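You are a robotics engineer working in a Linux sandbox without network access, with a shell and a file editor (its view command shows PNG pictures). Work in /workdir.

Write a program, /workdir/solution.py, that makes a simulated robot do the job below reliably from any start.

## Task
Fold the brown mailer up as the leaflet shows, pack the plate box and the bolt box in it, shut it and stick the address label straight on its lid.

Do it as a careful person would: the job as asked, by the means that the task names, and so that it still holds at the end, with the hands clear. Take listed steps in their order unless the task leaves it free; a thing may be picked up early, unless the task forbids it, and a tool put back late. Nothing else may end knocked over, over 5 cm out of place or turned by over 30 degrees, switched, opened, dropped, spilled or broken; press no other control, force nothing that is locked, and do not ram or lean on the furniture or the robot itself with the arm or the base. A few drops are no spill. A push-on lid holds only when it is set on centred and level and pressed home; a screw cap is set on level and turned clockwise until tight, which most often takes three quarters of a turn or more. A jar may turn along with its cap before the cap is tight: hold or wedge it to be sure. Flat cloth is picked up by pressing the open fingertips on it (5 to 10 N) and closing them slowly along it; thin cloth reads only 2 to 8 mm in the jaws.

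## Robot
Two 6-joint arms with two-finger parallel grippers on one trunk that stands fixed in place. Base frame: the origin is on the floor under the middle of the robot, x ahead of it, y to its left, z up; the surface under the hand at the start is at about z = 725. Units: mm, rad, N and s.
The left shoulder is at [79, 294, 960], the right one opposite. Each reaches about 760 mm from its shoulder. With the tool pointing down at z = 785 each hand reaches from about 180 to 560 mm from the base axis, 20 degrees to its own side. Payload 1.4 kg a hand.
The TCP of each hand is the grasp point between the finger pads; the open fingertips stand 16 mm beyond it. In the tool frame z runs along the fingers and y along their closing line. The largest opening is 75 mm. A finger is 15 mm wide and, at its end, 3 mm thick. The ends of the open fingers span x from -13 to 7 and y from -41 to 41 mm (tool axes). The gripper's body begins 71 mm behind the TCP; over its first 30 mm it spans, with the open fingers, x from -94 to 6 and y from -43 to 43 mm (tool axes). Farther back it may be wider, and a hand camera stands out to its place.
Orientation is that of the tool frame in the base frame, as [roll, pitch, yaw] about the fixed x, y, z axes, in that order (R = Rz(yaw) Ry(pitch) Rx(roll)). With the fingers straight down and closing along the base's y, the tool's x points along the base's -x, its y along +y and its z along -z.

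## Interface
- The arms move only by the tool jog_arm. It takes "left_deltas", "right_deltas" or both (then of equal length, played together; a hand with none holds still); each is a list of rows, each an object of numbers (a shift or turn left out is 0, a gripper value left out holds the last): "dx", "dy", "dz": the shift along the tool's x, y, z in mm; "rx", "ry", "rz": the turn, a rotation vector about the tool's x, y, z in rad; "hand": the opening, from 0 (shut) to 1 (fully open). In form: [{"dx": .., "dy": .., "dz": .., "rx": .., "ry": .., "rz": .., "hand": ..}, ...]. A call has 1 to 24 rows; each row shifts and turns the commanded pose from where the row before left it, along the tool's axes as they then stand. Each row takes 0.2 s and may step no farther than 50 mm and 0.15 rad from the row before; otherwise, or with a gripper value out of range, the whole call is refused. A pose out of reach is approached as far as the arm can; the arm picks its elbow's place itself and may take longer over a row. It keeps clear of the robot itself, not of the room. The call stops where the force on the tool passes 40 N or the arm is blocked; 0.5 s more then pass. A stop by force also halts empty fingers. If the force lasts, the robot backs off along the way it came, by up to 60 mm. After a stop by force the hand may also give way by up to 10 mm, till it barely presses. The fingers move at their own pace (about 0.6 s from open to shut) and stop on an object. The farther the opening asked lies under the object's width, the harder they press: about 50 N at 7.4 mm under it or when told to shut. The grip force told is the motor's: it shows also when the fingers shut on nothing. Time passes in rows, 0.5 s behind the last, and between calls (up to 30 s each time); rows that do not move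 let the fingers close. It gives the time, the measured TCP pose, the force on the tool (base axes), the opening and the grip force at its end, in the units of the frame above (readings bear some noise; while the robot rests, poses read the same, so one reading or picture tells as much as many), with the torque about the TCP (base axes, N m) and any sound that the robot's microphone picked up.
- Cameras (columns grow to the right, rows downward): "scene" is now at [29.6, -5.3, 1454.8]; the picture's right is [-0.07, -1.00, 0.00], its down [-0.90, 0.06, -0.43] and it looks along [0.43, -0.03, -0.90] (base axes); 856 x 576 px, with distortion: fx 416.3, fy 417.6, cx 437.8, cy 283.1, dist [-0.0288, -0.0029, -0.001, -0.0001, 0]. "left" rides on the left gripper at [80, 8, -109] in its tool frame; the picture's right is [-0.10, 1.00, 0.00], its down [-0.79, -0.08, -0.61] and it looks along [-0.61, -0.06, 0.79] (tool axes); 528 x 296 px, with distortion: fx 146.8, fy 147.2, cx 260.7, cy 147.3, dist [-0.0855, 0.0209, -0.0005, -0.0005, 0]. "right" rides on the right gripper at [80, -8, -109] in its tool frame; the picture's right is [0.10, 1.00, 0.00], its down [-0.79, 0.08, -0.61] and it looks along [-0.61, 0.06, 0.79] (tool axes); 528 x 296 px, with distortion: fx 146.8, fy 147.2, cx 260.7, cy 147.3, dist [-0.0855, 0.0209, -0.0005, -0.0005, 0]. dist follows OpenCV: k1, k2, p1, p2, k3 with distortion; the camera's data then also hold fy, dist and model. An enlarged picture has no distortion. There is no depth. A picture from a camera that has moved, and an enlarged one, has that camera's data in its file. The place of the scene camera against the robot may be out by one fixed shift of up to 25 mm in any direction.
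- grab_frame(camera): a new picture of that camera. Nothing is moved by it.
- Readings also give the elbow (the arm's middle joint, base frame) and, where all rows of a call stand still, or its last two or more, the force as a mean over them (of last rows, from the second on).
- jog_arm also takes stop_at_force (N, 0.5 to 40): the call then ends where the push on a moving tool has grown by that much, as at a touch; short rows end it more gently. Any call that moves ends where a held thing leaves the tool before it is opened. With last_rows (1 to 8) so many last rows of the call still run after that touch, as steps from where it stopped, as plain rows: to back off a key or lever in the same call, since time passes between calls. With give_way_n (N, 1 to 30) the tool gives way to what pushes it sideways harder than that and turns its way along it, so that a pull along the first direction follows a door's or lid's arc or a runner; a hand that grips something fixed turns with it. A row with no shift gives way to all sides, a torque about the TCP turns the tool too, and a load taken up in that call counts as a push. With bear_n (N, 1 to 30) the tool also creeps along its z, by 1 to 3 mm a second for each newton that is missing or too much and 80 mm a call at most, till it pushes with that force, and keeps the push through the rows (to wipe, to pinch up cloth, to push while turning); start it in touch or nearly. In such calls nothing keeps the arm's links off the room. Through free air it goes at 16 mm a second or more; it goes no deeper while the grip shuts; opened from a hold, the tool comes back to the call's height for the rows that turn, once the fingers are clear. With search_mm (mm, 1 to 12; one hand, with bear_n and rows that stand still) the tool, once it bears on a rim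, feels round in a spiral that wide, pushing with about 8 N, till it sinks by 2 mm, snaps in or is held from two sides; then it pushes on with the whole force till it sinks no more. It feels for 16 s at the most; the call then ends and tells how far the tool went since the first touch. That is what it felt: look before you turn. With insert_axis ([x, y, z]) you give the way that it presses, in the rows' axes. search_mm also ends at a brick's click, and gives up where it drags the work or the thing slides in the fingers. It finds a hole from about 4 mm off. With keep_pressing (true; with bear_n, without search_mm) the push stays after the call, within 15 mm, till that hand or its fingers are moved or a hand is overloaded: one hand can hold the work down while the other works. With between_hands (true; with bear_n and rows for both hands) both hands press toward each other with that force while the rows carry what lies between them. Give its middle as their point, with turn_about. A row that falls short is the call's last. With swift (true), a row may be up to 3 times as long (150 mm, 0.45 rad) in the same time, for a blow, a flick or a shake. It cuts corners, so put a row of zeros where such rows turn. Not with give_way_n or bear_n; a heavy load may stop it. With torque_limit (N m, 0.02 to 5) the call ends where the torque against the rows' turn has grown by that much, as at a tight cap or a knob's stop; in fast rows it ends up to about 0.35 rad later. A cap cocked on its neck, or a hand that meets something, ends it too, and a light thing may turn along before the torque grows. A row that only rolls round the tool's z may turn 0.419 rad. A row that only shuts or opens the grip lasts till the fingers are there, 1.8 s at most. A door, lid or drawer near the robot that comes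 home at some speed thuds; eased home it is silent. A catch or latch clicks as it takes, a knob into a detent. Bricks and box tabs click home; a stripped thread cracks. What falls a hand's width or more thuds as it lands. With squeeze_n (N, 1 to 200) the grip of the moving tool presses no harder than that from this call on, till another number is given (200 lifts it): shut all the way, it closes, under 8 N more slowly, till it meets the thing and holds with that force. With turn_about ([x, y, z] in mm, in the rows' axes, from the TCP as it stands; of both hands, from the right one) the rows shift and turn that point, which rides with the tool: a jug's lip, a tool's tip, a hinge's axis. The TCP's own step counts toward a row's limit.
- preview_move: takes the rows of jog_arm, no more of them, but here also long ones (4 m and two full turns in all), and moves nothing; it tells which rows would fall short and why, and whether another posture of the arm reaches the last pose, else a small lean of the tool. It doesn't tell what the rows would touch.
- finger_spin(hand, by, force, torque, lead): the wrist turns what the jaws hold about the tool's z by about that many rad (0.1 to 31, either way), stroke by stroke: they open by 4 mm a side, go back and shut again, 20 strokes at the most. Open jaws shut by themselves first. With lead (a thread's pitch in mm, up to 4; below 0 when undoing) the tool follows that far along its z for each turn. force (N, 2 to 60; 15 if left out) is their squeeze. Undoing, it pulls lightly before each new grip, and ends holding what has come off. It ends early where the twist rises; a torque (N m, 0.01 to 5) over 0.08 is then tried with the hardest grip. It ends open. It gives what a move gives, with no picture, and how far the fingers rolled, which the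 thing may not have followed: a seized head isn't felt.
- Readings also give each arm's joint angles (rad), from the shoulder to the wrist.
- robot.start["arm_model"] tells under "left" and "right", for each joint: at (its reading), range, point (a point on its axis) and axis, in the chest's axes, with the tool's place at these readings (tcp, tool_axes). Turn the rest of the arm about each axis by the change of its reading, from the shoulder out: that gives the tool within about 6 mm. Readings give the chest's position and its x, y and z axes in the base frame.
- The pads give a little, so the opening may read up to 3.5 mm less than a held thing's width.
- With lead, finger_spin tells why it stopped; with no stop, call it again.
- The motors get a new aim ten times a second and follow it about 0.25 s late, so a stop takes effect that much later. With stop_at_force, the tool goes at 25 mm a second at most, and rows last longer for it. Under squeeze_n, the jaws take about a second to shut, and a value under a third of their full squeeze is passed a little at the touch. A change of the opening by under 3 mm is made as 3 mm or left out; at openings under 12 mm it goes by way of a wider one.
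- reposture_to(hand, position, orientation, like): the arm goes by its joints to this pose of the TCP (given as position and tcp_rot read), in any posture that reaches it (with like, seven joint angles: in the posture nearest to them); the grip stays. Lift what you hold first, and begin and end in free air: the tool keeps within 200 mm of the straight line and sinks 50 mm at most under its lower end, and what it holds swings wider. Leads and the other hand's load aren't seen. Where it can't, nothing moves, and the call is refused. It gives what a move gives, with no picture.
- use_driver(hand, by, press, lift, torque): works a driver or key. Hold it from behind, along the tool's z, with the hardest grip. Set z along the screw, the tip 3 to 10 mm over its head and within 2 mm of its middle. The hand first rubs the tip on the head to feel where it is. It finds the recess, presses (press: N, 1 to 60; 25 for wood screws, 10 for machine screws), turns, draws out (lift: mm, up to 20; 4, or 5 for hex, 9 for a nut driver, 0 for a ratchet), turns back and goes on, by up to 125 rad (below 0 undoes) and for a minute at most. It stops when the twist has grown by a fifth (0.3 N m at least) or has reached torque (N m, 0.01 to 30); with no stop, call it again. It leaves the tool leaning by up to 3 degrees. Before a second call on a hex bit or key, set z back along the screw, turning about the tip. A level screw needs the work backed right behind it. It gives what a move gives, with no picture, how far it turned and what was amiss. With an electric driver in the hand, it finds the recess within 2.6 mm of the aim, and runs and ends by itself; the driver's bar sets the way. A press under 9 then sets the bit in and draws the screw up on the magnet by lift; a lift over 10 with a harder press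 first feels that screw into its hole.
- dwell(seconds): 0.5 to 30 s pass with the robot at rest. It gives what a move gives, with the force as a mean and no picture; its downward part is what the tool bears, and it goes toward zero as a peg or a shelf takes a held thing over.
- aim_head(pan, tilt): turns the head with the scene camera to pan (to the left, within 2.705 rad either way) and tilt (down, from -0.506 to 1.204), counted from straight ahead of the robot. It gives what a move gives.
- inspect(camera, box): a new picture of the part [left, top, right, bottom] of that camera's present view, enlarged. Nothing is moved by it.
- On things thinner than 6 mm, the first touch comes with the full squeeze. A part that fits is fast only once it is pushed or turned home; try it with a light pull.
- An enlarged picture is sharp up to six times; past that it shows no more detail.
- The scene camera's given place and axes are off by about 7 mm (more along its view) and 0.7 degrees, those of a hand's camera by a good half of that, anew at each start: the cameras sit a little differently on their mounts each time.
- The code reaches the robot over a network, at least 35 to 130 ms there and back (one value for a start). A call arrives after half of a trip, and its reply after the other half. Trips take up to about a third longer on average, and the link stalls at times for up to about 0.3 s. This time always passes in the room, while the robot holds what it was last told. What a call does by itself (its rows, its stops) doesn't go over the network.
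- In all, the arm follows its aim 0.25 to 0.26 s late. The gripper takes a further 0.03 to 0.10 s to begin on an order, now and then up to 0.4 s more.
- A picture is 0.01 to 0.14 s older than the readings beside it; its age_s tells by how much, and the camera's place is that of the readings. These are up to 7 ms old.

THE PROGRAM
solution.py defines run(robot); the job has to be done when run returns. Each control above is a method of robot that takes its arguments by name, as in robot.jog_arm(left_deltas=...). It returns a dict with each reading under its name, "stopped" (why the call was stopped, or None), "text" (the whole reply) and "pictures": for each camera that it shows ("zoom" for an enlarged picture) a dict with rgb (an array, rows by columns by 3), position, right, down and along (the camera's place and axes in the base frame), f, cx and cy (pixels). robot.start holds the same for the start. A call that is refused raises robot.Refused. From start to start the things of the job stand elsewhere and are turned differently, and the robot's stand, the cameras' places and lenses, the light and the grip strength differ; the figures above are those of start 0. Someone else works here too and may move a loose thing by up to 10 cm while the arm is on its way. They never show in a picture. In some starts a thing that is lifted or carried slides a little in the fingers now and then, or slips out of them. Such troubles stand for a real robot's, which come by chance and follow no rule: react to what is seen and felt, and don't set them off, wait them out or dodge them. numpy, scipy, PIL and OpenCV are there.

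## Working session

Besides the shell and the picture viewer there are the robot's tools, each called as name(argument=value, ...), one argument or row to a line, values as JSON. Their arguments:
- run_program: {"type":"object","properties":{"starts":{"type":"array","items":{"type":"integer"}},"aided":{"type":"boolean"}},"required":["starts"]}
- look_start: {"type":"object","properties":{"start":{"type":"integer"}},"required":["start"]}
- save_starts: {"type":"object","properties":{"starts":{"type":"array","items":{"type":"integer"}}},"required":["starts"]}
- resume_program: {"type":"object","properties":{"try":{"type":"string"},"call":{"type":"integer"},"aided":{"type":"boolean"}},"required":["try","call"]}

Start 0 reads:
time_s: 0.0
left_position: [386.1, 179.4, 940.6]
left_tcp_rot: [3.137, 0.0, -3.142]
left_ft_force: [-0.2, -0.1, -0.4]
left_wrist_torque: [-0.01, 0.0, 0.01]
left_gripper_width: 75.0
left_gripper_force: 0.0
left_joint angles: [0.316, 0.464, 0.0, 1.408, 1.271, 1.574, 0.316]
left_elbow: [191.2, 257.0, 1196.0]
right_position: [383.6, -190.4, 940.3]
right_tcp_rot: [3.136, 0.0, 3.142]
right_ft_force: [0.3, -0.4, 0.0]
right_wrist_torque: [-0.01, 0.0, 0.0]
right_gripper_width: 75.0
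right_gripper_force: 0.0
right_joint angles: [0.288, 0.438, 0.0, 1.447, 1.255, 1.566, 0.288]
right_elbow: [186.1, -262.9, 1199.1]
chest position: [-0.0, -0.0, 960.2]
chest axes: [[1.0, -0.0002, 0.0], [0.0002, 1.0, 0.0], [0.0, 0.0, 1.0]]
head pan, tilt: [-0.068, 1.124]
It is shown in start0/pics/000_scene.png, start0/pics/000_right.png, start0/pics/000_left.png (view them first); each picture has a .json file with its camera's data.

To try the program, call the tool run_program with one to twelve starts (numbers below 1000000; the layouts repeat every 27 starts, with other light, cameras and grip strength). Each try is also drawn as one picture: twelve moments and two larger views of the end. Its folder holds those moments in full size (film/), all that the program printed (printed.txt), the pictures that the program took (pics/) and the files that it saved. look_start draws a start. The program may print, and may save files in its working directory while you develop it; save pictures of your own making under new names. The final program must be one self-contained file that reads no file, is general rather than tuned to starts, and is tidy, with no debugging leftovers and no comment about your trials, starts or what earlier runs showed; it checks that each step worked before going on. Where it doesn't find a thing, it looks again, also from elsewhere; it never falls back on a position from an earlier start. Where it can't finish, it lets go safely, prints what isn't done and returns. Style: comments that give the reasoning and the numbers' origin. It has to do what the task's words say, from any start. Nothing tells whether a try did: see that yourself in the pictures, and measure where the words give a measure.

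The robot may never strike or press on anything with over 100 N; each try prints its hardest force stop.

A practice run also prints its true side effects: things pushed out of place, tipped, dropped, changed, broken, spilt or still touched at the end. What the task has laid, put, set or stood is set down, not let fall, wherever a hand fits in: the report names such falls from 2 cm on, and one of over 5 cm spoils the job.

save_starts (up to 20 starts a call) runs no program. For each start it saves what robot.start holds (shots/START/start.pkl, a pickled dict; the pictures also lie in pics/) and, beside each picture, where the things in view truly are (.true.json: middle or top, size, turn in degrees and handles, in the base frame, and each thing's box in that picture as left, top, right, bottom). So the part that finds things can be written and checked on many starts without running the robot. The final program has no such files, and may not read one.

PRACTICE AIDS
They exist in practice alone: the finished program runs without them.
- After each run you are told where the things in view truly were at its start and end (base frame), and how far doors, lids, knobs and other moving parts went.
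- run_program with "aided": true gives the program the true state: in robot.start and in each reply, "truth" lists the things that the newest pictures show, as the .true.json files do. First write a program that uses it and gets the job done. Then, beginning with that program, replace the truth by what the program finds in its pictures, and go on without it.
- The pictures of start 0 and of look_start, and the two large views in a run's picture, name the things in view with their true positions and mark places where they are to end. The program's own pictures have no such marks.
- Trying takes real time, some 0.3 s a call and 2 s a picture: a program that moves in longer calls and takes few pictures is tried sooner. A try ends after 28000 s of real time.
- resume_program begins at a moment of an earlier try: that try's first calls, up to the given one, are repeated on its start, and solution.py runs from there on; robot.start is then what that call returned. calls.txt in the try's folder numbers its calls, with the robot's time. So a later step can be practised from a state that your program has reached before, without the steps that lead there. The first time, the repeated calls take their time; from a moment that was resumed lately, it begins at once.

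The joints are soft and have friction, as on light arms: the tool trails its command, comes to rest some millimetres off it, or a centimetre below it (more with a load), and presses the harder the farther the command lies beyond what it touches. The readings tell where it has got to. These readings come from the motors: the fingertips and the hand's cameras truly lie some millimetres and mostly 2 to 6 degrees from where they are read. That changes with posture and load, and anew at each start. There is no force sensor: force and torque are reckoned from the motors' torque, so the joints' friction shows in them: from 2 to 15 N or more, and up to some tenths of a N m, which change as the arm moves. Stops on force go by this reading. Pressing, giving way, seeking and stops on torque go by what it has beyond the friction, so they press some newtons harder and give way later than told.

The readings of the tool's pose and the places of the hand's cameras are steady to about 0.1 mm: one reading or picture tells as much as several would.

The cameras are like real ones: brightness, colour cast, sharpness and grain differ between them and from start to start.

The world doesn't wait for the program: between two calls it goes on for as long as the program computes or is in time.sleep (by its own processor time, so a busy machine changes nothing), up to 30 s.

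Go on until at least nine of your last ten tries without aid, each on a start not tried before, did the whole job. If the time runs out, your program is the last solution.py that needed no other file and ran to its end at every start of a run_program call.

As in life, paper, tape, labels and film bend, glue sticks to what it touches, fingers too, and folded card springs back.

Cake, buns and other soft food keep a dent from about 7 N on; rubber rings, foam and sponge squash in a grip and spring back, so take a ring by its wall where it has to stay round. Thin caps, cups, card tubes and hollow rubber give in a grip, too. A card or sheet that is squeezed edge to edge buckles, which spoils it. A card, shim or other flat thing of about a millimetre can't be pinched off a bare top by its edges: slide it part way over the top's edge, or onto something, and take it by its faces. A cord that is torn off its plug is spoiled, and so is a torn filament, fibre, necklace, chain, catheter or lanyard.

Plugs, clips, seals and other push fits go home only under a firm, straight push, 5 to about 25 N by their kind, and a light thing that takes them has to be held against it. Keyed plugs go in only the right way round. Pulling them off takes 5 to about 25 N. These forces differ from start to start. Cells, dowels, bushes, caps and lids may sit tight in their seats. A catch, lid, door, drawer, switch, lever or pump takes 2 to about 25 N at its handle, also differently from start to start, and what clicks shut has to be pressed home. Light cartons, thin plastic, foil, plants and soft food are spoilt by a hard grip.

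```bash
cd /workdir; ls -laR . | head -50; cat start0/pics/*.json; nproc; free -g; python3 -c "import cv2, numpy, scipy; print(cv2.__version__, numpy.__version__, scipy.__version__)"
```

```text
.:
total 16
drwxr-xr-x  4 agent agent 4096 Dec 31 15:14 .
drwxr-xr-x 22 root  root  4096 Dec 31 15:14 ..
drwxr-xr-x  2 agent agent 4096 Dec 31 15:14 pics
drwxr-xr-x  3 agent agent 4096 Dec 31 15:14 start0

./pics:
total 8
drwxr-xr-x 2 agent agent 4096 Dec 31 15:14 .
drwxr-xr-x 4 agent agent 4096 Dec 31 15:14 ..

./start0:
total 12
drwxr-xr-x 3 agent agent 4096 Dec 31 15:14 .
drwxr-xr-x 4 agent agent 4096 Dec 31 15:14 ..
drwxr-xr-x 2 agent agent 4096 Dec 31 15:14 pics

./start0/pics:
total 1052
drwxr-xr-x 2 agent agent   4096 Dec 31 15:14 .
drwxr-xr-x 3 agent agent   4096 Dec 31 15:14 ..
-rw-r--r-- 1 agent agent    277 Jan  1  1970 000_left.json
-rw-r--r-- 1 agent agent 228238 Jan  1  1970 000_left.png
-rw-r--r-- 1 agent agent    277 Jan  1  1970 000_right.json
-rw-r--r-- 1 agent agent 257474 Jan  1  1970 000_right.png
-rw-r--r-- 1 agent agent    274 Jan  1  1970 000_scene.json
-rw-r--r-- 1 agent agent 568688 Jan  1  1970 000_scene.png
{"position": [306.3, 186.2, 1049.5], "right": [0.0992, 0.9951, 0.0046], "down": [0.7873, -0.0814, 0.6112], "along": [0.6085, -0.0571, -0.7915], "f": 146.8, "cx": 260.7, "cy": 147.3, "fy": 147.2, "dist": [-0.0855, 0.0209, -0.0005, -0.0005, 0], "model": "radial", "age_s": 0.016}{"position": [303.1, -199.1, 1049.0], "right": [-0.0961, 0.9954, 0.0058], "down": [0.7874, 0.0725, 0.6122], "along": [0.6089, 0.0635, -0.7907], "f": 146.8, "cx": 260.7, "cy": 147.3, "fy": 147.2, "dist": [-0.0855, 0.0209, -0.0005, -0.0005, 0], "model": "radial", "age_s": 0.047}{"position": [29.6, -5.3, 1454.8], "right": [-0.069, -0.9976, 0.0], "down": [-0.8995, 0.0622, -0.4325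], "along": [0.4315, -0.0299, -0.9016], "f": 416.3, "cx": 437.8, "cy": 283.1, "fy": 417.6, "dist": [-0.0288, -0.0029, -0.001, -0.0001, 0], "model": "radial", "age_s": 0.019}2
               total        used        free      shared  buff/cache   available
Mem:               3           0           3           0           0           3
Swap:              0           0           0
4.12.0 2.3.5 1.16.1
```

View /workdir/start0/pics/000_scene.png

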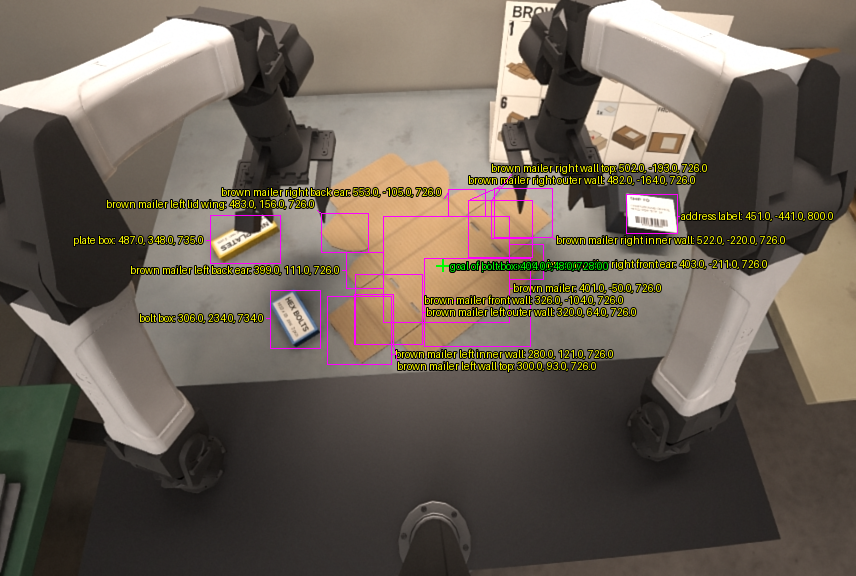

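View /workdir/start0/pics/000_right.png

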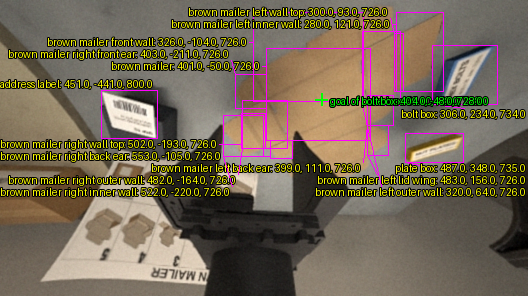

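View /workdir/start0/pics/000_left.png

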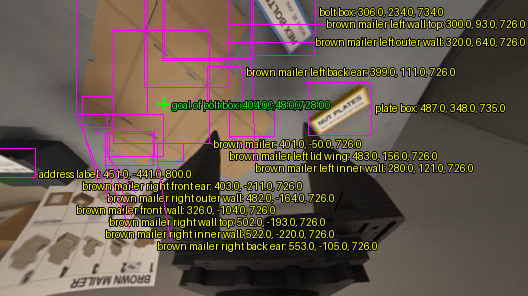

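save_starts(
  starts=[0,1,2,3,4,5,6,7,8,9,10,11,12,13,14,15,16,17,18,19],
)

```text
shots/0: start.pkl, pics/000_scene.true.json, pics/000_right.true.json, pics/000_left.true.json
shots/1: start.pkl, pics/000_scene.true.json, pics/000_right.true.json, pics/000_left.true.json
shots/2: start.pkl, pics/000_scene.true.json, pics/000_right.true.json, pics/000_left.true.json
shots/3: start.pkl, pics/000_scene.true.json, pics/000_right.true.json, pics/000_left.true.json
shots/4: start.pkl, pics/000_scene.true.json, pics/000_right.true.json, pics/000_left.true.json
shots/5: start.pkl, pics/000_scene.true.json, pics/000_right.true.json, pics/000_left.true.json
shots/6: start.pkl, pics/000_scene.true.json, pics/000_right.true.json, pics/000_left.true.json
shots/7: start.pkl, pics/000_scene.true.json, pics/000_right.true.json, pics/000_left.true.json
shots/8: start.pkl, pics/000_scene.true.json, pics/000_right.true.json, pics/000_left.true.json
shots/9: start.pkl, pics/000_scene.true.json, pics/000_right.true.json, pics/000_left.true.json
shots/10: start.pkl, pics/000_scene.true.json, pics/000_right.true.json, pics/000_left.true.json
shots/11: start.pkl, pics/000_scene.true.json, pics/000_right.true.json, pics/000_left.true.json
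shots/12: start.pkl, pics/000_scene.true.json, pics/000_right.true.json, pics/000_left.true.json
shots/13: start.pkl, pics/000_scene.true.json, pics/000_right.true.json, pics/000_left.true.json
shots/14: start.pkl, pics/000_scene.true.json, pics/000_right.true.json, pics/000_left.true.json
shots/15: start.pkl, pics/000_scene.true.json, pics/000_right.true.json, pics/000_left.true.json
shots/16: start.pkl, pics/000_scene.true.json, pics/000_right.true.json, pics/000_left.true.json
shots/17: start.pkl, pics/000_scene.true.json, pics/000_right.true.json, pics/000_left.true.json
shots/18: start.pkl, pics/000_scene.true.json, pics/000_right.true.json, pics/000_left.true.json
shots/19: start.pkl, pics/000_scene.true.json, pics/000_right.true.json, pics/000_left.true.json
```

save_starts(
  starts=[20,21,22,23,24,25,26],
)

```text
shots/20: start.pkl, pics/000_scene.true.json, pics/000_right.true.json, pics/000_left.true.json
shots/21: start.pkl, pics/000_scene.true.json, pics/000_right.true.json, pics/000_left.true.json
shots/22: start.pkl, pics/000_scene.true.json, pics/000_right.true.json, pics/000_left.true.json
shots/23: start.pkl, pics/000_scene.true.json, pics/000_right.true.json, pics/000_left.true.json
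shots/24: start.pkl, pics/000_scene.true.json, pics/000_right.true.json, pics/000_left.true.json
shots/25: start.pkl, pics/000_scene.true.json, pics/000_right.true.json, pics/000_left.true.json
shots/26: start.pkl, pics/000_scene.true.json, pics/000_right.true.json, pics/000_left.true.json
```

```bash
cd /workdir; cat shots/0/pics/000_scene.true.json; echo; python3 -c "
import pickle
d=pickle.load(open('shots/0/start.pkl','rb'))
for k,v in d.items():
    if k=='pictures':
        for c,p in v.items(): print(c,{a:(b.shape if a=='rgb' else b) for a,b in p.items()})
    else: print(k,':',v)
"
```

```text
{"time_s": 0.0, "things": [{"name": "brown mailer", "centre": [401.0, -50.0, 726.0], "size": [216.0, 123.0, 3.0], "yaw": -55.0, "tilt": 0, "foot_top_z": [725.0, 728.0], "box": [383, 216, 509, 322]}, {"name": "plate box", "centre": [487.0, 348.0, 735.0], "size": [125.0, 46.0, 20.0], "yaw": 123.0, "tilt": 0, "foot_top_z": [725.0, 745.0], "box": [210, 215, 280, 263]}, {"name": "brown mailer inside", "top": [404.0, -48.0, 728.0], "size": [172.0, 96.0], "yaw": -55.0}, {"name": "bolt box", "centre": [306.0, 234.0, 734.0], "size": [95.0, 50.0, 19.0], "yaw": -149.0, "tilt": 0, "foot_top_z": [725.0, 744.0], "box": [270, 290, 320, 348]}, {"name": "address label", "centre": [451.0, -441.0, 800.0], "size": [90.0, 75.0, 0.0], "yaw": -102.0, "tilt": 0, "foot_top_z": [800.0, 801.0], "box": [626, 194, 677, 233]}, {"name": "brown mailer right front ear", "centre": [403.0, -211.0, 726.0], "handles": [[419.0, -227.0, 726.0]], "moves": "turns", "axis": [-0.82, -0.58, 0.0], "pivot": [386.0, -190.0, 726.0], "now": -0.0, "shut_open": [90.0, 0.0], "box": [509, 244, 543, 279]}, {"name": "brown mailer left back ear", "centre": [399.0, 111.0, 726.0], "handles": [[383.0, 127.0, 726.0]], "moves": "turns",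 "axis": [0.82, 0.58, 0.0], "pivot": [417.0, 90.0, 726.0], "now": 0.0, "shut_open": [90.0, 0.0], "box": [346, 252, 383, 288]}, {"name": "brown mailer left lid wing", "centre": [483.0, 156.0, 726.0], "handles": [[480.0, 181.0, 726.0]], "moves": "turns", "axis": [0.82, 0.58, 0.0], "pivot": [494.0, 135.0, 726.0], "now": 0.0, "shut_open": [90.0, 0.0], "box": [321, 213, 368, 252]}, {"name": "brown mailer right outer wall", "centre": [482.0, -164.0, 726.0], "moves": "turns", "axis": [-0.82, -0.58, 0.0], "pivot": [464.0, -138.0, 726.0], "now": 0.0, "shut_open": [90.0, 0.0], "box": [468, 200, 532, 257]}, {"name": "brown mailer front wall", "centre": [326.0, -104.0, 726.0], "moves": "turns", "axis": [-0.58, 0.82, 0.0], "pivot": [351.0, -86.0, 726.0], "now": 0.0, "shut_open": [90.0, 0.0], "box": [424, 258, 530, 346]}, {"name": "brown mailer right wall top", "centre": [502.0, -193.0, 726.0], "moves": "turns", "axis": [-0.82, -0.58, 0.0], "pivot": [500.0, -190.0, 726.0], "now": 0.0, "shut_open": [90.0, 0.0], "box": [491, 200, 532, 238]}, {"name": "brown mailer left inner wall", "centre": [280.0, 121.0, 726.0], "handles": [[267.0, 140.0, 726.0]], "moves": "turns", "axis": [0.82, 0.58, 0.0], "pivot": [298.0, 95.0, 726.0], "now": 0.0, "shut_open": [90.0, 0.0], "box": [327, 296, 391, 364]}, {"name": "brown mailer left wall top", "centre": [300.0, 93.0, 726.0], "moves": "turns", "axis": [0.82, 0.58, 0.0], "pivot": [302.0, 90.0, 726.0], "now": 0.0, "shut_open": [90.0, 0.0], "box": [354, 294, 393, 344]}, {"name": "brown mailer left outer wall", "centre": [320.0, 64.0, 726.0], "moves": "turns", "axis": [0.82, 0.58, 0.0], "pivot": [339.0, 38.0, 726.0], "now": 0.0, "shut_open": [90.0, 0.0], "box": [355, 274, 422, 344]}, {"name": "brown mailer right inner wall", "centre": [522.0, -220.0, 726.0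], "handles": [[536.0, -239.0, 726.0]], "moves": "turns", "axis": [-0.82, -0.58, 0.0], "pivot": [504.0, -195.0, 726.0], "now": 0.0, "shut_open": [90.0, 0.0], "box": [494, 188, 552, 237]}, {"name": "brown mailer right back ear", "centre": [553.0, -105.0, 726.0], "handles": [[562.0, -125.0, 726.0]], "moves": "turns", "axis": [-0.82, -0.58, 0.0], "pivot": [538.0, -81.0, 726.0], "now": 0.0, "shut_open": [90.0, 0.0], "box": [448, 189, 485, 216]}]}
stopped : None
text : time_s: 0.0
left_position: [386.1, 179.4, 940.6]
left_tcp_rot: [3.137, 0.0, -3.142]
left_ft_force: [-0.2, -0.1, -0.4]
left_wrist_torque: [-0.01, 0.0, 0.01]
left_gripper_width: 75.0
left_gripper_force: 0.0
left_joint angles: [0.316, 0.464, 0.0, 1.408, 1.271, 1.574, 0.316]
left_elbow: [191.2, 257.0, 1196.0]
right_position: [383.6, -190.4, 940.3]
right_tcp_rot: [3.136, 0.0, 3.142]
right_ft_force: [0.3, -0.4, 0.0]
right_wrist_torque: [-0.01, 0.0, 0.0]
right_gripper_width: 75.0
right_gripper_force: 0.0
right_joint angles: [0.288, 0.438, 0.0, 1.447, 1.255, 1.566, 0.288]
right_elbow: [186.1, -262.9, 1199.1]
chest position: [-0.0, -0.0, 960.2]
chest axes: [[1.0, -0.0002, 0.0], [0.0002, 1.0, 0.0], [0.0, 0.0, 1.0]]
head pan, tilt: [-0.068, 1.124]
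time_s : 0.0
left_position : [386.1, 179.4, 940.6]
left_tcp_rot : [3.137, 0.0, -3.142]
left_ft_force : [-0.2, -0.1, -0.4]
left_wrist_torque : [-0.01, 0.0, 0.01]
left_gripper_width : 75.0
left_gripper_force : 0.0
left_joint angles : [0.316, 0.464, 0.0, 1.408, 1.271, 1.574, 0.316]
left_elbow : [191.2, 257.0, 1196.0]
right_position : [383.6, -190.4, 940.3]
right_tcp_rot : [3.136, 0.0, 3.142]
right_ft_force : [0.3, -0.4, 0.0]
right_wrist_torque : [-0.01, 0.0, 0.0]
right_gripper_width : 75.0
right_gripper_force : 0.0
right_joint angles : [0.288, 0.438, 0.0, 1.447, 1.255, 1.566, 0.288]
right_elbow : [186.1, -262.9, 1199.1]
chest position : [-0.0, -0.0, 960.2]
chest axes : [[1.0, -0.0002, 0.0], [0.0002, 1.0, 0.0], [0.0, 0.0, 1.0]]
head pan, tilt : [-0.068, 1.124]
scene {'position': array([  29.6,   -5.3, 1454.8]), 'right': array([-0.069 , -0.9976,  0.    ]), 'down': array([-0.8995,  0.0622, -0.4325]), 'along': array([ 0.4315, -0.0299, -0.9016]), 'f': 416.3, 'cx': 437.8, 'cy': 283.1, 'fy': 417.6, 'dist': array([-0.0288, -0.0029, -0.001 , -0.0001,  0.    ]), 'model': 'radial', 'age_s': 0.019, 'rgb': (576, 856, 3)}
right {'position': array([ 303.1, -199.1, 1049. ]), 'right': array([-0.0961,  0.9954,  0.0058]), 'down': array([0.7874, 0.0725, 0.6122]), 'along': array([ 0.6089,  0.0635, -0.7907]), 'f': 146.8, 'cx': 260.7, 'cy': 147.3, 'fy': 147.2, 'dist': array([-0.0855,  0.0209, -0.0005, -0.0005,  0.    ]), 'model': 'radial', 'age_s': 0.047, 'rgb': (296, 528, 3)}
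left {'position': array([ 306.3,  186.2, 1049.5]), 'right': array([0.0992, 0.9951, 0.0046]), 'down': array([ 0.7873, -0.0814,  0.6112]), 'along': array([ 0.6085, -0.0571, -0.7915]), 'f': 146.8, 'cx': 260.7, 'cy': 147.3, 'fy': 147.2, 'dist': array([-0.0855,  0.0209, -0.0005, -0.0005,  0.    ]), 'model': 'radial', 'age_s': 0.016, 'rgb': (296, 528, 3)}
arm_model : {'left': {'at': [0.31625, 0.46356, 0.0, 1.40831, 1.2713, 1.57499, 0.31573], 'range': [[-2.58309, 3.01942], [-1.53589, 2.05949], [0.0, 0.0], [0.03491, 3.05433], [-1.53589, 1.53589], [0.03491, 3.10669], [-2.05949, 2.05949]], 'point': [[60.0, 300.0, -40.9], [79.0, 293.8, 0.0], [79.0, 293.8, 0.0], [191.2, 257.0, 236.1], [430.5, 178.8, 220.8], [467.9, 166.5, 146.7], [430.4, 179.0, 111.5]], 'axis': [[0.0, 0.0, -1.0], [0.311, 0.9504, 0.0], [0.0, 0.0, 0.0], [0.311, 0.9504, 0.0], [0.311, 0.9504, 0.0], [0.9504, -0.311, -0.0016], [0.0002, -0.0045, 1.0]], 'slides': [False, False, False, False, False, False, False], 'tcp': [386.3, 179.6, -19.5], 'tool_axes': [[-1.0, 0.0005, 0.0002], [0.0005, 1.0, 0.0045], [-0.0002, 0.0045, -1.0]]}, 'right': {'at': [0.28728, 0.43738, 0.0, 1.44723, 1.25524, 1.56539, 0.28746], 'range': [[-2.58309, 3.01942], [-1.53589, 2.05949], [0.0, 0.0], [0.03491, 3.05433], [-1.53589, 1.53589], [0.03491, 3.10669], [-2.05949, 2.05949]], 'point': [[60.0, -300.0, -40.9], [79.2, -294.3, 0.0], [79.2, -294.3, 0.0], [186.4, -262.6, 239.1], [427.7, -191.4, 220.6], [465.7, -180.2, 146.6], [427.8, -191.2, 111.3]], 'axis': [[0.0, 0.0, 1.0], [-0.2833, 0.959, 0.0], [0.0, 0.0, 0.0], [-0.2833, 0.959, 0.0], [-0.2833, 0.959, 0.0], [-0.959, -0.2833, -0.0017], [0.0001, 0.0057, -1.0]], 'slides': [False, False, False, False, False, False, False], 'tcp': [383.8, -190.4, -19.7], 'tool_axes': [[-1.0, 0.0003, -0.0001], [0.0003, 1.0, 0.0057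], [0.0001, 0.0057, -1.0]]}}
```

```bash
cd /workdir; mkdir -p tmp; python3 -c "
import cv2,numpy as np
ims=[cv2.resize(cv2.imread(f'shots/{i}/pics/000_scene.png')[0:440,100:760],(495,330),interpolation=cv2.INTER_AREA) for i in range(27)]
for i,im in enumerate(ims): cv2.putText(im,str(i),(5,25),0,0.9,(0,0,255),2)
ims.append(ims[0]*0)
cv2.imwrite('tmp/m1.png',np.vstack([np.hstack(ims[r*4:r*4+4]) for r in range(4)]))
cv2.imwrite('tmp/m2.png',np.vstack([np.hstack(ims[r*4:r*4+4]) for r in range(4,7)]))
"
```

```text
(no output)
```

View /workdir/tmp/m1.png

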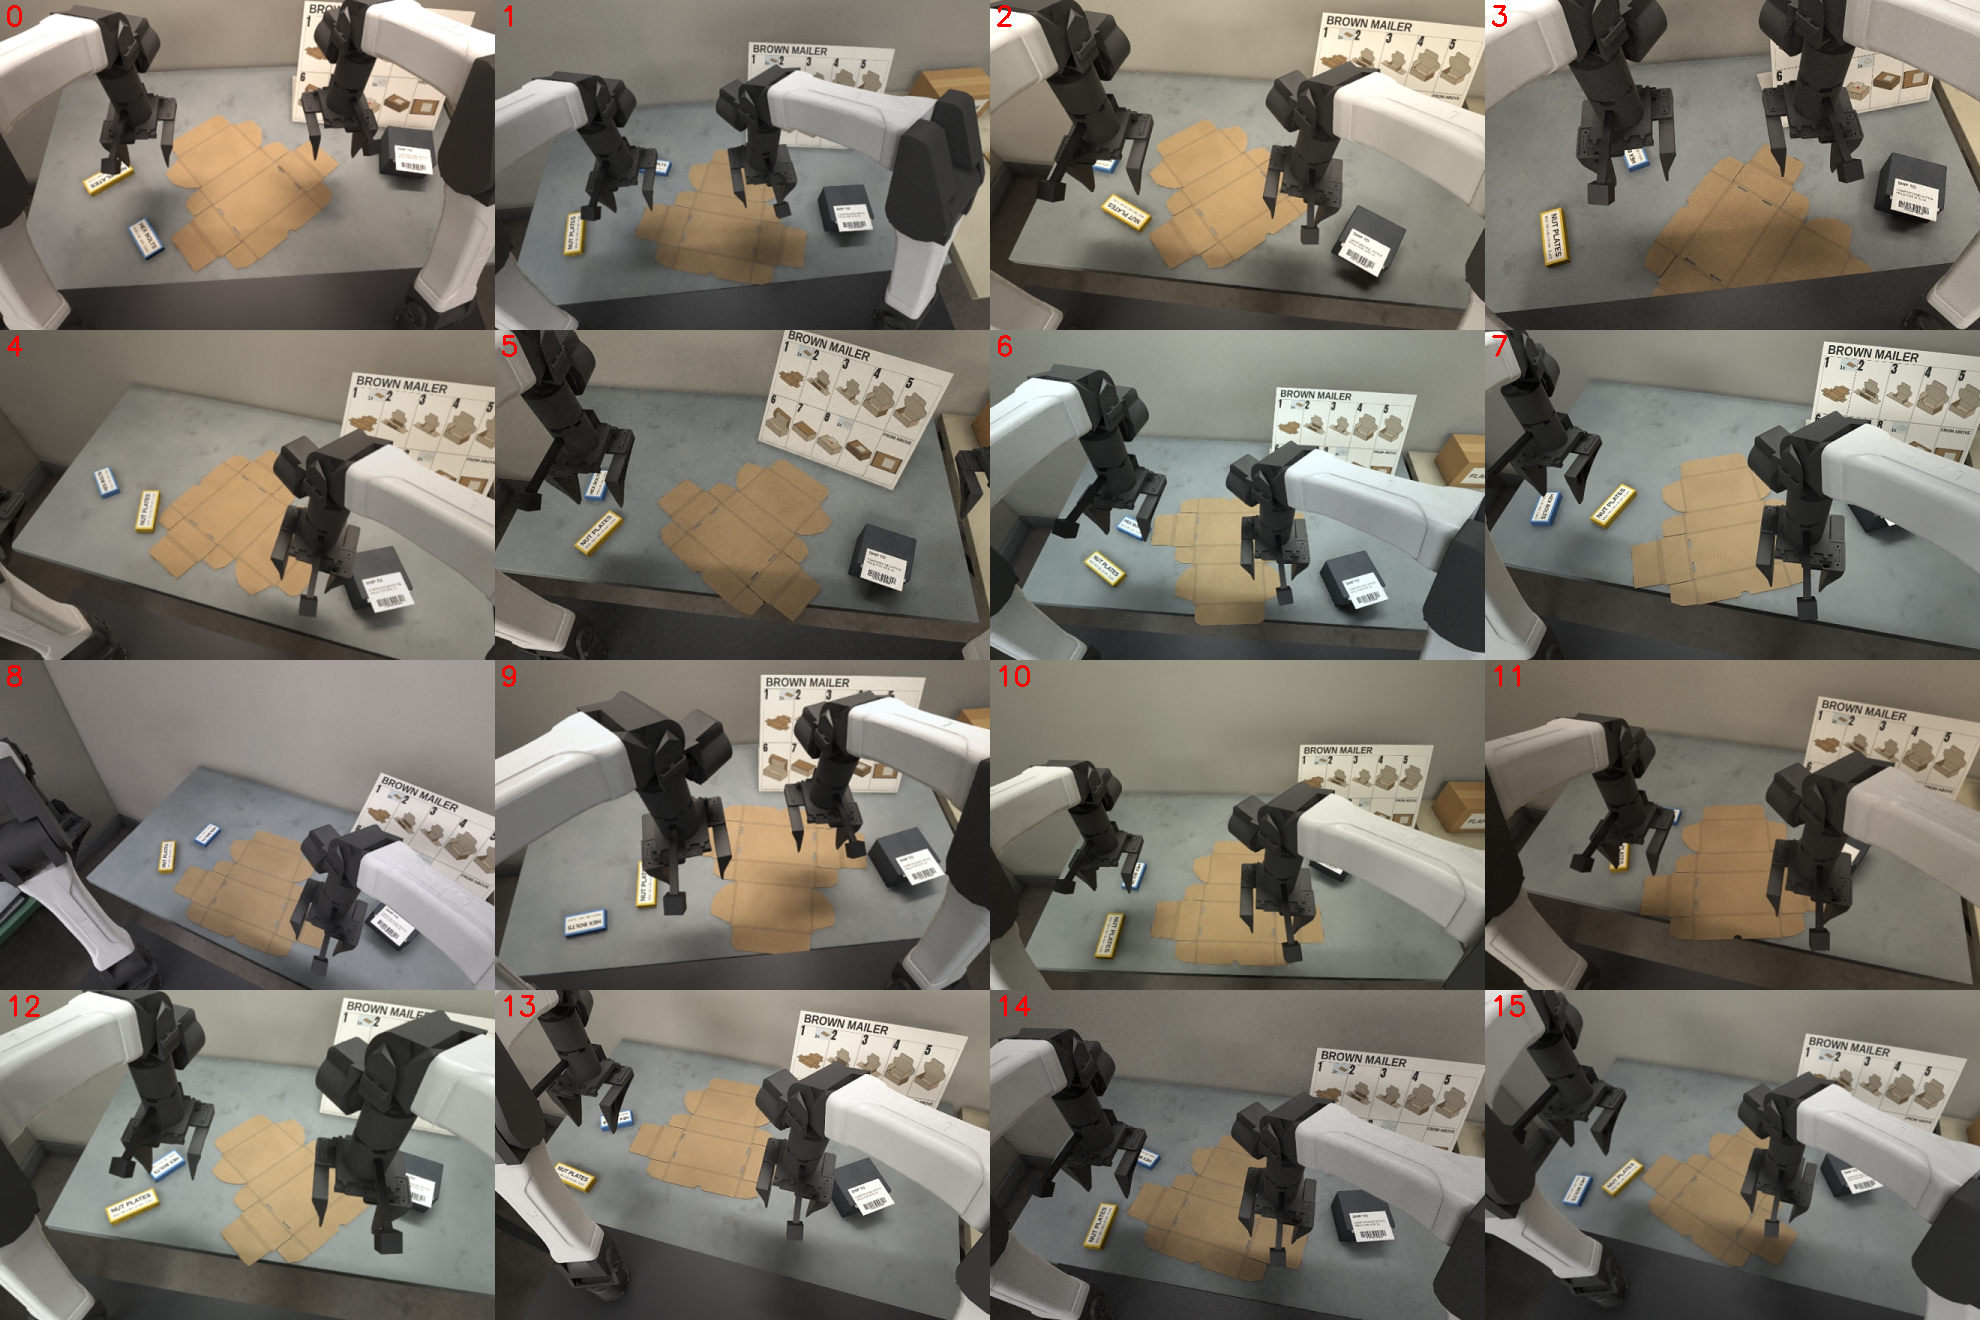

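```bash
cd /workdir; python3 -c "
import json,glob,pickle,numpy as np
for i in range(27):
    T={}
    for f in glob.glob(f'shots/{i}/pics/*.true.json'):
        for t in json.load(open(f))['things']: T[t['name']]=t
    d=pickle.load(open(f'shots/{i}/start.pkl','rb'))
    s=f'{i:2d} '
    for n in ['brown mailer','plate box','bolt box','address label']:
        t=T.get(n)
        if t: s+=f\"{[int(x) for x in t['centre']]} {[int(x) for x in t['size']]} {int(t['yaw'])} | \"
        else: s+='-- | '
    print(s)
    print('    ',d['pictures']['scene']['position'],d['head pan, tilt'],d['chest position'],d['left_position'],d['right_position'],round(d['pictures']['scene']['f']), [k for k in T if not k.startswith('brown mailer') and k not in ('plate box','bolt box','address label')])
"
```

```text
 0 [401, -50, 726] [216, 123, 3] -55 | [487, 348, 735] [125, 46, 20] 123 | [306, 234, 734] [95, 50, 19] -149 | [451, -441, 800] [90, 75, 0] -102 | 
     [  29.6   -5.3 1454.8] [-0.068, 1.124] [-0.0, -0.0, 960.2] [386.1, 179.4, 940.6] [383.6, -190.4, 940.3] 416 []
 1 [348, 35, 726] [216, 123, 3] -107 | [387, 444, 735] [125, 46, 20] 5 | [600, 233, 734] [95, 50, 19] -106 | [327, -321, 800] [90, 75, 0] -92 | 
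     [  33.8   -8.4 1458.2] [-0.105, 1.079] [0.1, 0.0, 960.0] [337.0, 206.7, 940.1] [324.9, -73.0, 940.3] 367 []
 2 [465, 60, 726] [216, 123, 3] -48 | [396, 341, 735] [125, 46, 20] 65 | [546, 464, 734] [95, 50, 19] -98 | [326, -228, 800] [90, 75, 0] -117 | 
     [  34.8    8.2 1459.1] [0.101, 1.068] [-0.0, 0.1, 960.0] [307.2, 248.7, 1008.6] [323.4, -68.2, 940.8] 424 ['label feeder']
 3 [317, -15, 726] [216, 123, 3] 141 | [342, 360, 735] [125, 46, 20] -168 | [545, 196, 734] [95, 50, 19] 18 | [314, -396, 800] [90, 75, 0] -114 | 
     [  27.8   -8.6 1453.6] [-0.115, 1.14] [0.1, -0.1, 960.1] [310.9, 118.5, 995.2] [303.8, -137.6, 983.7] 470 []
 4 [526, 241, 726] [216, 123, 3] 155 | [444, 441, 735] [125, 46, 20] 16 | [502, 601, 734] [95, 50, 19] 44 | [359, -178, 800] [90, 75, 0] -62 | 
     [  32.1   23.3 1459.2] [0.29, 1.066] [0.1, 0.2, 960.0] [158.6, 538.7, 971.2] [273.3, 3.6, 939.7] 433 ['label feeder']
 5 [386, 91, 726] [216, 123, 3] -126 | [368, 436, 735] [125, 46, 20] -27 | [517, 490, 734] [95, 50, 19] 1 | [319, -256, 800] [90, 75, 0] -105 | 
     [  32.1    8.6 1456.9] [0.11, 1.096] [0.0, 0.0, 959.9] [305.3, 305.9, 995.7] [392.9, -409.3, 937.1] 418 ['label feeder']
 6 [524, 84, 726] [216, 123, 3] 95 | [353, 425, 735] [125, 46, 20] -121 | [498, 382, 734] [95, 50, 19] -112 | [314, -279, 800] [90, 75, 0] -70 | 
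     [  39.7    5.5 1463.2] [0.065, 1.019] [-0.2, 0.0, 960.2] [309.7, 249.2, 1011.7] [271.3, -31.6, 940.0] 367 ['label feeder']
 7 [437, 90, 726] [216, 123, 3] -67 | [495, 412, 735] [125, 46, 20] -18 | [454, 582, 734] [95, 50, 19] -170 | [572, -272, 800] [90, 75, 0] -60 | 
     [  36.1   16.8 1461.2] [0.201, 1.042] [0.1, -0.0, 960.0] [371.1, 411.0, 940.1] [270.5, -36.9, 940.4] 455 []
 8 [397, 223, 726] [216, 123, 3] -87 | [432, 550, 735] [125, 46, 20] 31 | [578, 480, 734] [95, 50, 19] 174 | [471, -168, 800] [90, 75, 0] -114 | 
     [  35.8   41.1 1468.9] [0.466, 0.955] [-0.2, -0.1, 960.2] [187.2, 625.7, 960.6] [272.4, 9.7, 940.5] 364 ['label feeder']
 9 [490, -145, 726] [216, 123, 3] 79 | [397, 202, 735] [125, 46, 20] 1 | [305, 345, 734] [95, 50, 19] 97 | [347, -464, 800] [90, 75, 0] -77 | 
     [  32.7   -8.4 1457.3] [-0.106, 1.091] [-0.0, -0.1, 960.0] [267.4, 52.0, 1004.9] [345.0, -190.1, 940.2] 416 []
10 [394, 21, 726] [216, 123, 3] -90 | [336, 366, 735] [125, 46, 20] -179 | [536, 351, 734] [95, 50, 19] 176 | [570, -256, 800] [90, 75, 0] -124 | 
     [  45.9    3.3 1469.3] [0.035, 0.951] [-0.0, 0.1, 960.1] [367.3, 294.3, 939.8] [266.3, -58.1, 977.2] 370 []
11 [406, 119, 726] [216, 123, 3] -75 | [456, 459, 735] [125, 46, 20] -160 | [605, 387, 734] [95, 50, 19] 93 | [534, -109, 800] [90, 75, 0] -114 | 
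     [  36.7   19.8 1462.5] [0.236, 1.028] [-0.0, -0.3, 960.1] [309.8, 294.4, 940.2] [270.6, -26.9, 963.4] 422 []
12 [488, -43, 726] [216, 123, 3] -42 | [376, 388, 735] [125, 46, 20] -52 | [512, 345, 734] [95, 50, 19] 141 | [499, -284, 800] [90, 75, 0] -104 | 
     [  35.5   14.  1460.4] [0.169, 1.052] [0.0, 0.3, 959.9] [331.7, 215.6, 992.9] [265.8, -73.8, 1016.5] 427 []
13 [486, 255, 726] [216, 123, 3] -89 | [299, 599, 735] [125, 46, 20] -98 | [518, 574, 734] [95, 50, 19] 122 | [423, -187, 800] [90, 75, 0] -53 | 
     [  28.4   20.8 1455.8] [0.274, 1.11] [0.1, -0.0, 960.0] [321.5, 424.0, 987.0] [272.5, 0.7, 940.3] 393 ['label feeder']
14 [375, 160, 726] [216, 123, 3] -98 | [307, 452, 735] [125, 46, 20] 3 | [545, 425, 734] [95, 50, 19] 74 | [398, -221, 800] [90, 75, 0] -76 | 
     [  36.1   15.5 1461.2] [0.187, 1.044] [-0.1, -0.0, 960.2] [285.7, 329.2, 983.0] [272.1, 7.1, 940.0] 409 []
15 [361, 179, 726] [216, 123, 3] -109 | [375, 468, 735] [125, 46, 20] -21 | [302, 581, 734] [95, 50, 19] -176 | [501, -199, 800] [90, 75, 0] -60 | 
     [  30.    19.  1456.7] [0.244, 1.098] [-0.1, -0.1, 960.0] [290.6, 400.1, 1013.3] [271.7, 23.7, 940.3] 376 []
16 [406, 136, 726] [216, 123, 3] -72 | [373, 502, 735] [125, 46, 20] 87 | [476, 530, 734] [95, 50, 19] 159 | [416, -249, 800] [90, 75, 0] -66 | 
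     [  37.5   14.  1462.1] [0.166, 1.031] [0.0, 0.2, 960.0] [318.1, 315.7, 1023.1] [312.6, -361.0, 965.9] 413 ['label feeder']
17 [379, 53, 726] [216, 123, 3] -71 | [469, 461, 735] [125, 46, 20] -67 | [589, 329, 734] [95, 50, 19] -70 | [538, -384, 800] [90, 75, 0] -126 | 
     [  30.3    2.5 1455.2] [0.033, 1.119] [0.1, -0.0, 960.0] [226.6, 504.0, 977.3] [268.5, -45.5, 940.5] 377 []
18 [388, 95, 726] [216, 123, 3] 144 | [356, 351, 735] [125, 46, 20] 85 | [592, 409, 734] [95, 50, 19] -127 | [342, -288, 800] [90, 75, 0] -113 | 
     [  36.2   -5.5 1460.1] [-0.066, 1.056] [-0.1, -0.0, 960.0] [330.2, 253.2, 939.7] [270.2, -40.6, 940.1] 387 []
19 [404, -72, 726] [216, 123, 3] -84 | [614, 245, 735] [125, 46, 20] 79 | [399, 259, 734] [95, 50, 19] 28 | [604, -408, 800] [90, 75, 0] -93 | 
     [  39.7   -9.1 1463.5] [-0.105, 1.016] [0.1, -0.1, 959.9] [369.7, 137.4, 940.6] [309.1, -124.7, 992.6] 406 []
20 [346, -32, 726] [216, 123, 3] -90 | [402, 413, 735] [125, 46, 20] 27 | [605, 191, 734] [95, 50, 19] 32 | [278, -415, 800] [90, 75, 0] -101 | 
     [  35.2   -6.5 1459.3] [-0.08, 1.065] [0.0, -0.1, 960.0] [297.0, 151.5, 1008.2] [313.3, -115.9, 969.9] 427 []
21 [487, 141, 726] [216, 123, 3] -35 | [323, 417, 735] [125, 46, 20] 173 | [526, 478, 734] [95, 50, 19] -39 | [489, -246, 800] [90, 75, 0] -127 | 
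     [  23.3   20.7 1452.3] [0.29, 1.157] [0.1, 0.0, 960.0] [352.3, 330.6, 939.6] [271.4, -32.9, 940.5] 397 []
22 [382, -15, 726] [216, 123, 3] -69 | [450, 444, 735] [125, 46, 20] 128 | [610, 383, 734] [95, 50, 19] 145 | [369, -329, 800] [90, 75, 0] -83 | 
     [  26.7   12.9 1453.3] [0.176, 1.143] [0.0, -0.1, 959.9] [285.4, 571.2, 941.0] [323.4, -84.5, 940.6] 370 ['label feeder']
23 [436, 125, 726] [216, 123, 3] 59 | [389, 431, 735] [125, 46, 20] -11 | [635, 449, 734] [95, 50, 19] -24 | [545, -276, 800] [90, 75, 0] -126 | 
     [ 5.2800e+01 -5.0000e-01  1.4773e+03] [-0.005, 0.866] [0.2, -0.0, 959.8] [317.9, 296.6, 940.0] [270.9, -21.5, 940.2] 366 []
24 [474, 97, 726] [216, 123, 3] -69 | [411, 535, 735] [125, 46, 20] 168 | [541, 372, 734] [95, 50, 19] -50 | [538, -265, 800] [90, 75, 0] -59 | 
     [  44.9   33.4 1474.9] [0.353, 0.892] [0.1, -0.1, 959.9] [246.2, 597.0, 964.7] [271.5, -37.8, 941.3] 405 ['label feeder']
25 [445, 136, 726] [216, 123, 3] -92 | [441, 571, 735] [125, 46, 20] -131 | [590, 327, 734] [95, 50, 19] -3 | [565, -279, 800] [90, 75, 0] -70 | 
     [  39.6   27.3 1467.1] [0.309, 0.976] [0.0, -0.0, 960.2] [303.3, 251.8, 940.4] [271.6, -10.4, 939.7] 392 []
26 [352, 109, 726] [216, 123, 3] -55 | [269, 583, 735] [125, 46, 20] 71 | [511, 440, 734] [95, 50, 19] -35 | [458, -201, 800] [90, 75, 0] -88 | 
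     [  28.1   27.4 1457.3] [0.354, 1.091] [-0.1, -0.0, 960.0] [225.8, 323.4, 999.0] [271.3, -4.9, 940.0] 447 []
```

View /workdir/tmp/m2.png

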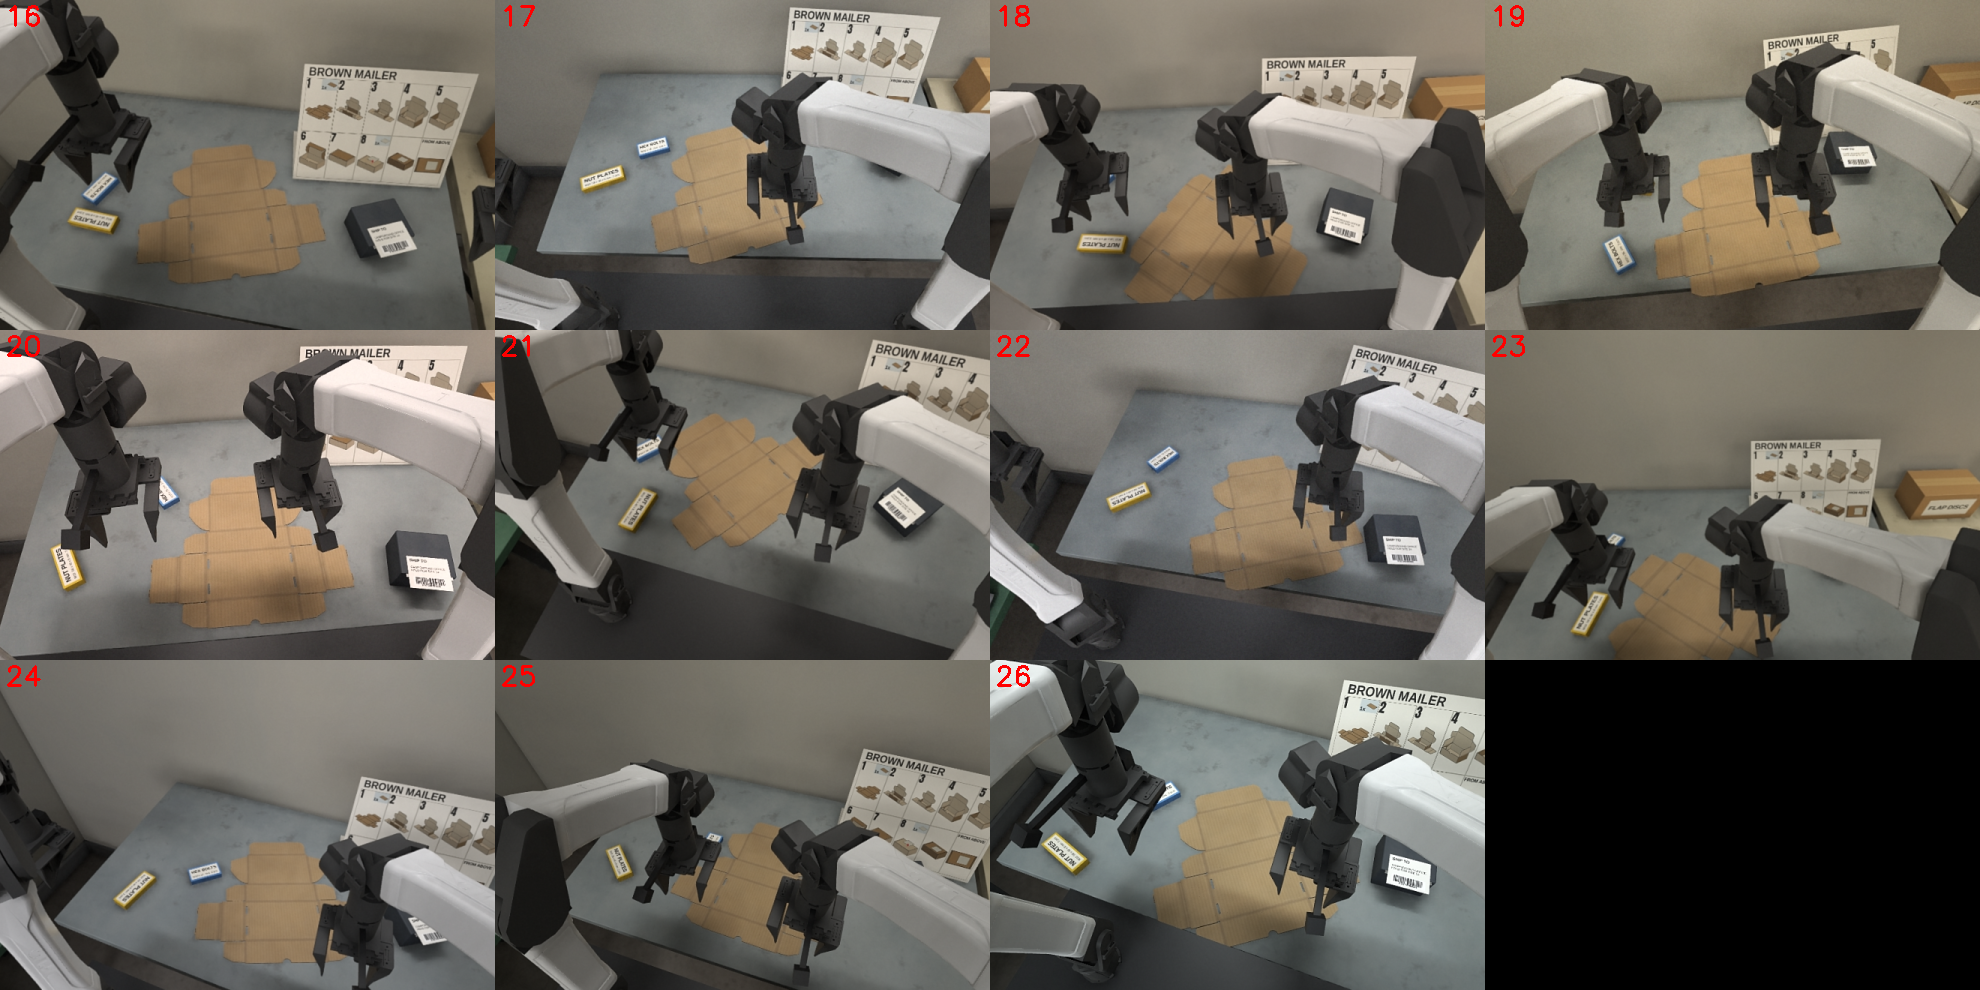

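```bash
cd /workdir; cat > solution.py <<'E'
import numpy as np, cv2, json
def run(robot):
    def sv(n,r,c='zoom'):
        cv2.imwrite(n+'.png',r['pictures'][c]['rgb'][:,:,::-1])
    print(json.dumps(robot.start.get('truth')))
    sv('leaf',robot.inspect(camera='scene',box=[480,75,750,255]))
    sv('leaf1',robot.inspect(camera='scene',box=[495,100,635,190]))
    sv('leaf2',robot.inspect(camera='scene',box=[600,100,740,190]))
    sv('leaf3',robot.inspect(camera='scene',box=[485,165,625,255]))
    sv('leaf4',robot.inspect(camera='scene',box=[590,165,730,255]))
    sv('blank',robot.inspect(camera='scene',box=[260,180,560,390]))
    r=robot.inspect(camera='scene',box=[540,255,680,355]); sv('label',r)
    print(r['text']); print({k:v for k,v in r['pictures']['zoom'].items() if k!='rgb'}, r['pictures']['zoom']['rgb'].shape, r['pictures'].keys())
    r=robot.jog_arm(left_deltas=[{'dz':-5}]); print(r['text']); print(r.keys(), r['pictures'].keys())
    r=robot.preview_move(left_deltas=[{'dz':100},{'dx':-600}]); print(r)
    r=robot.dwell(seconds=0.5); print(r['text']); print(r.keys(), r['pictures'].keys())
    r=robot.aim_head(pan=0,tilt=1.0); print(r['text']); print(r.keys(), r['pictures'].keys())
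E
```

```text
(no output)
```

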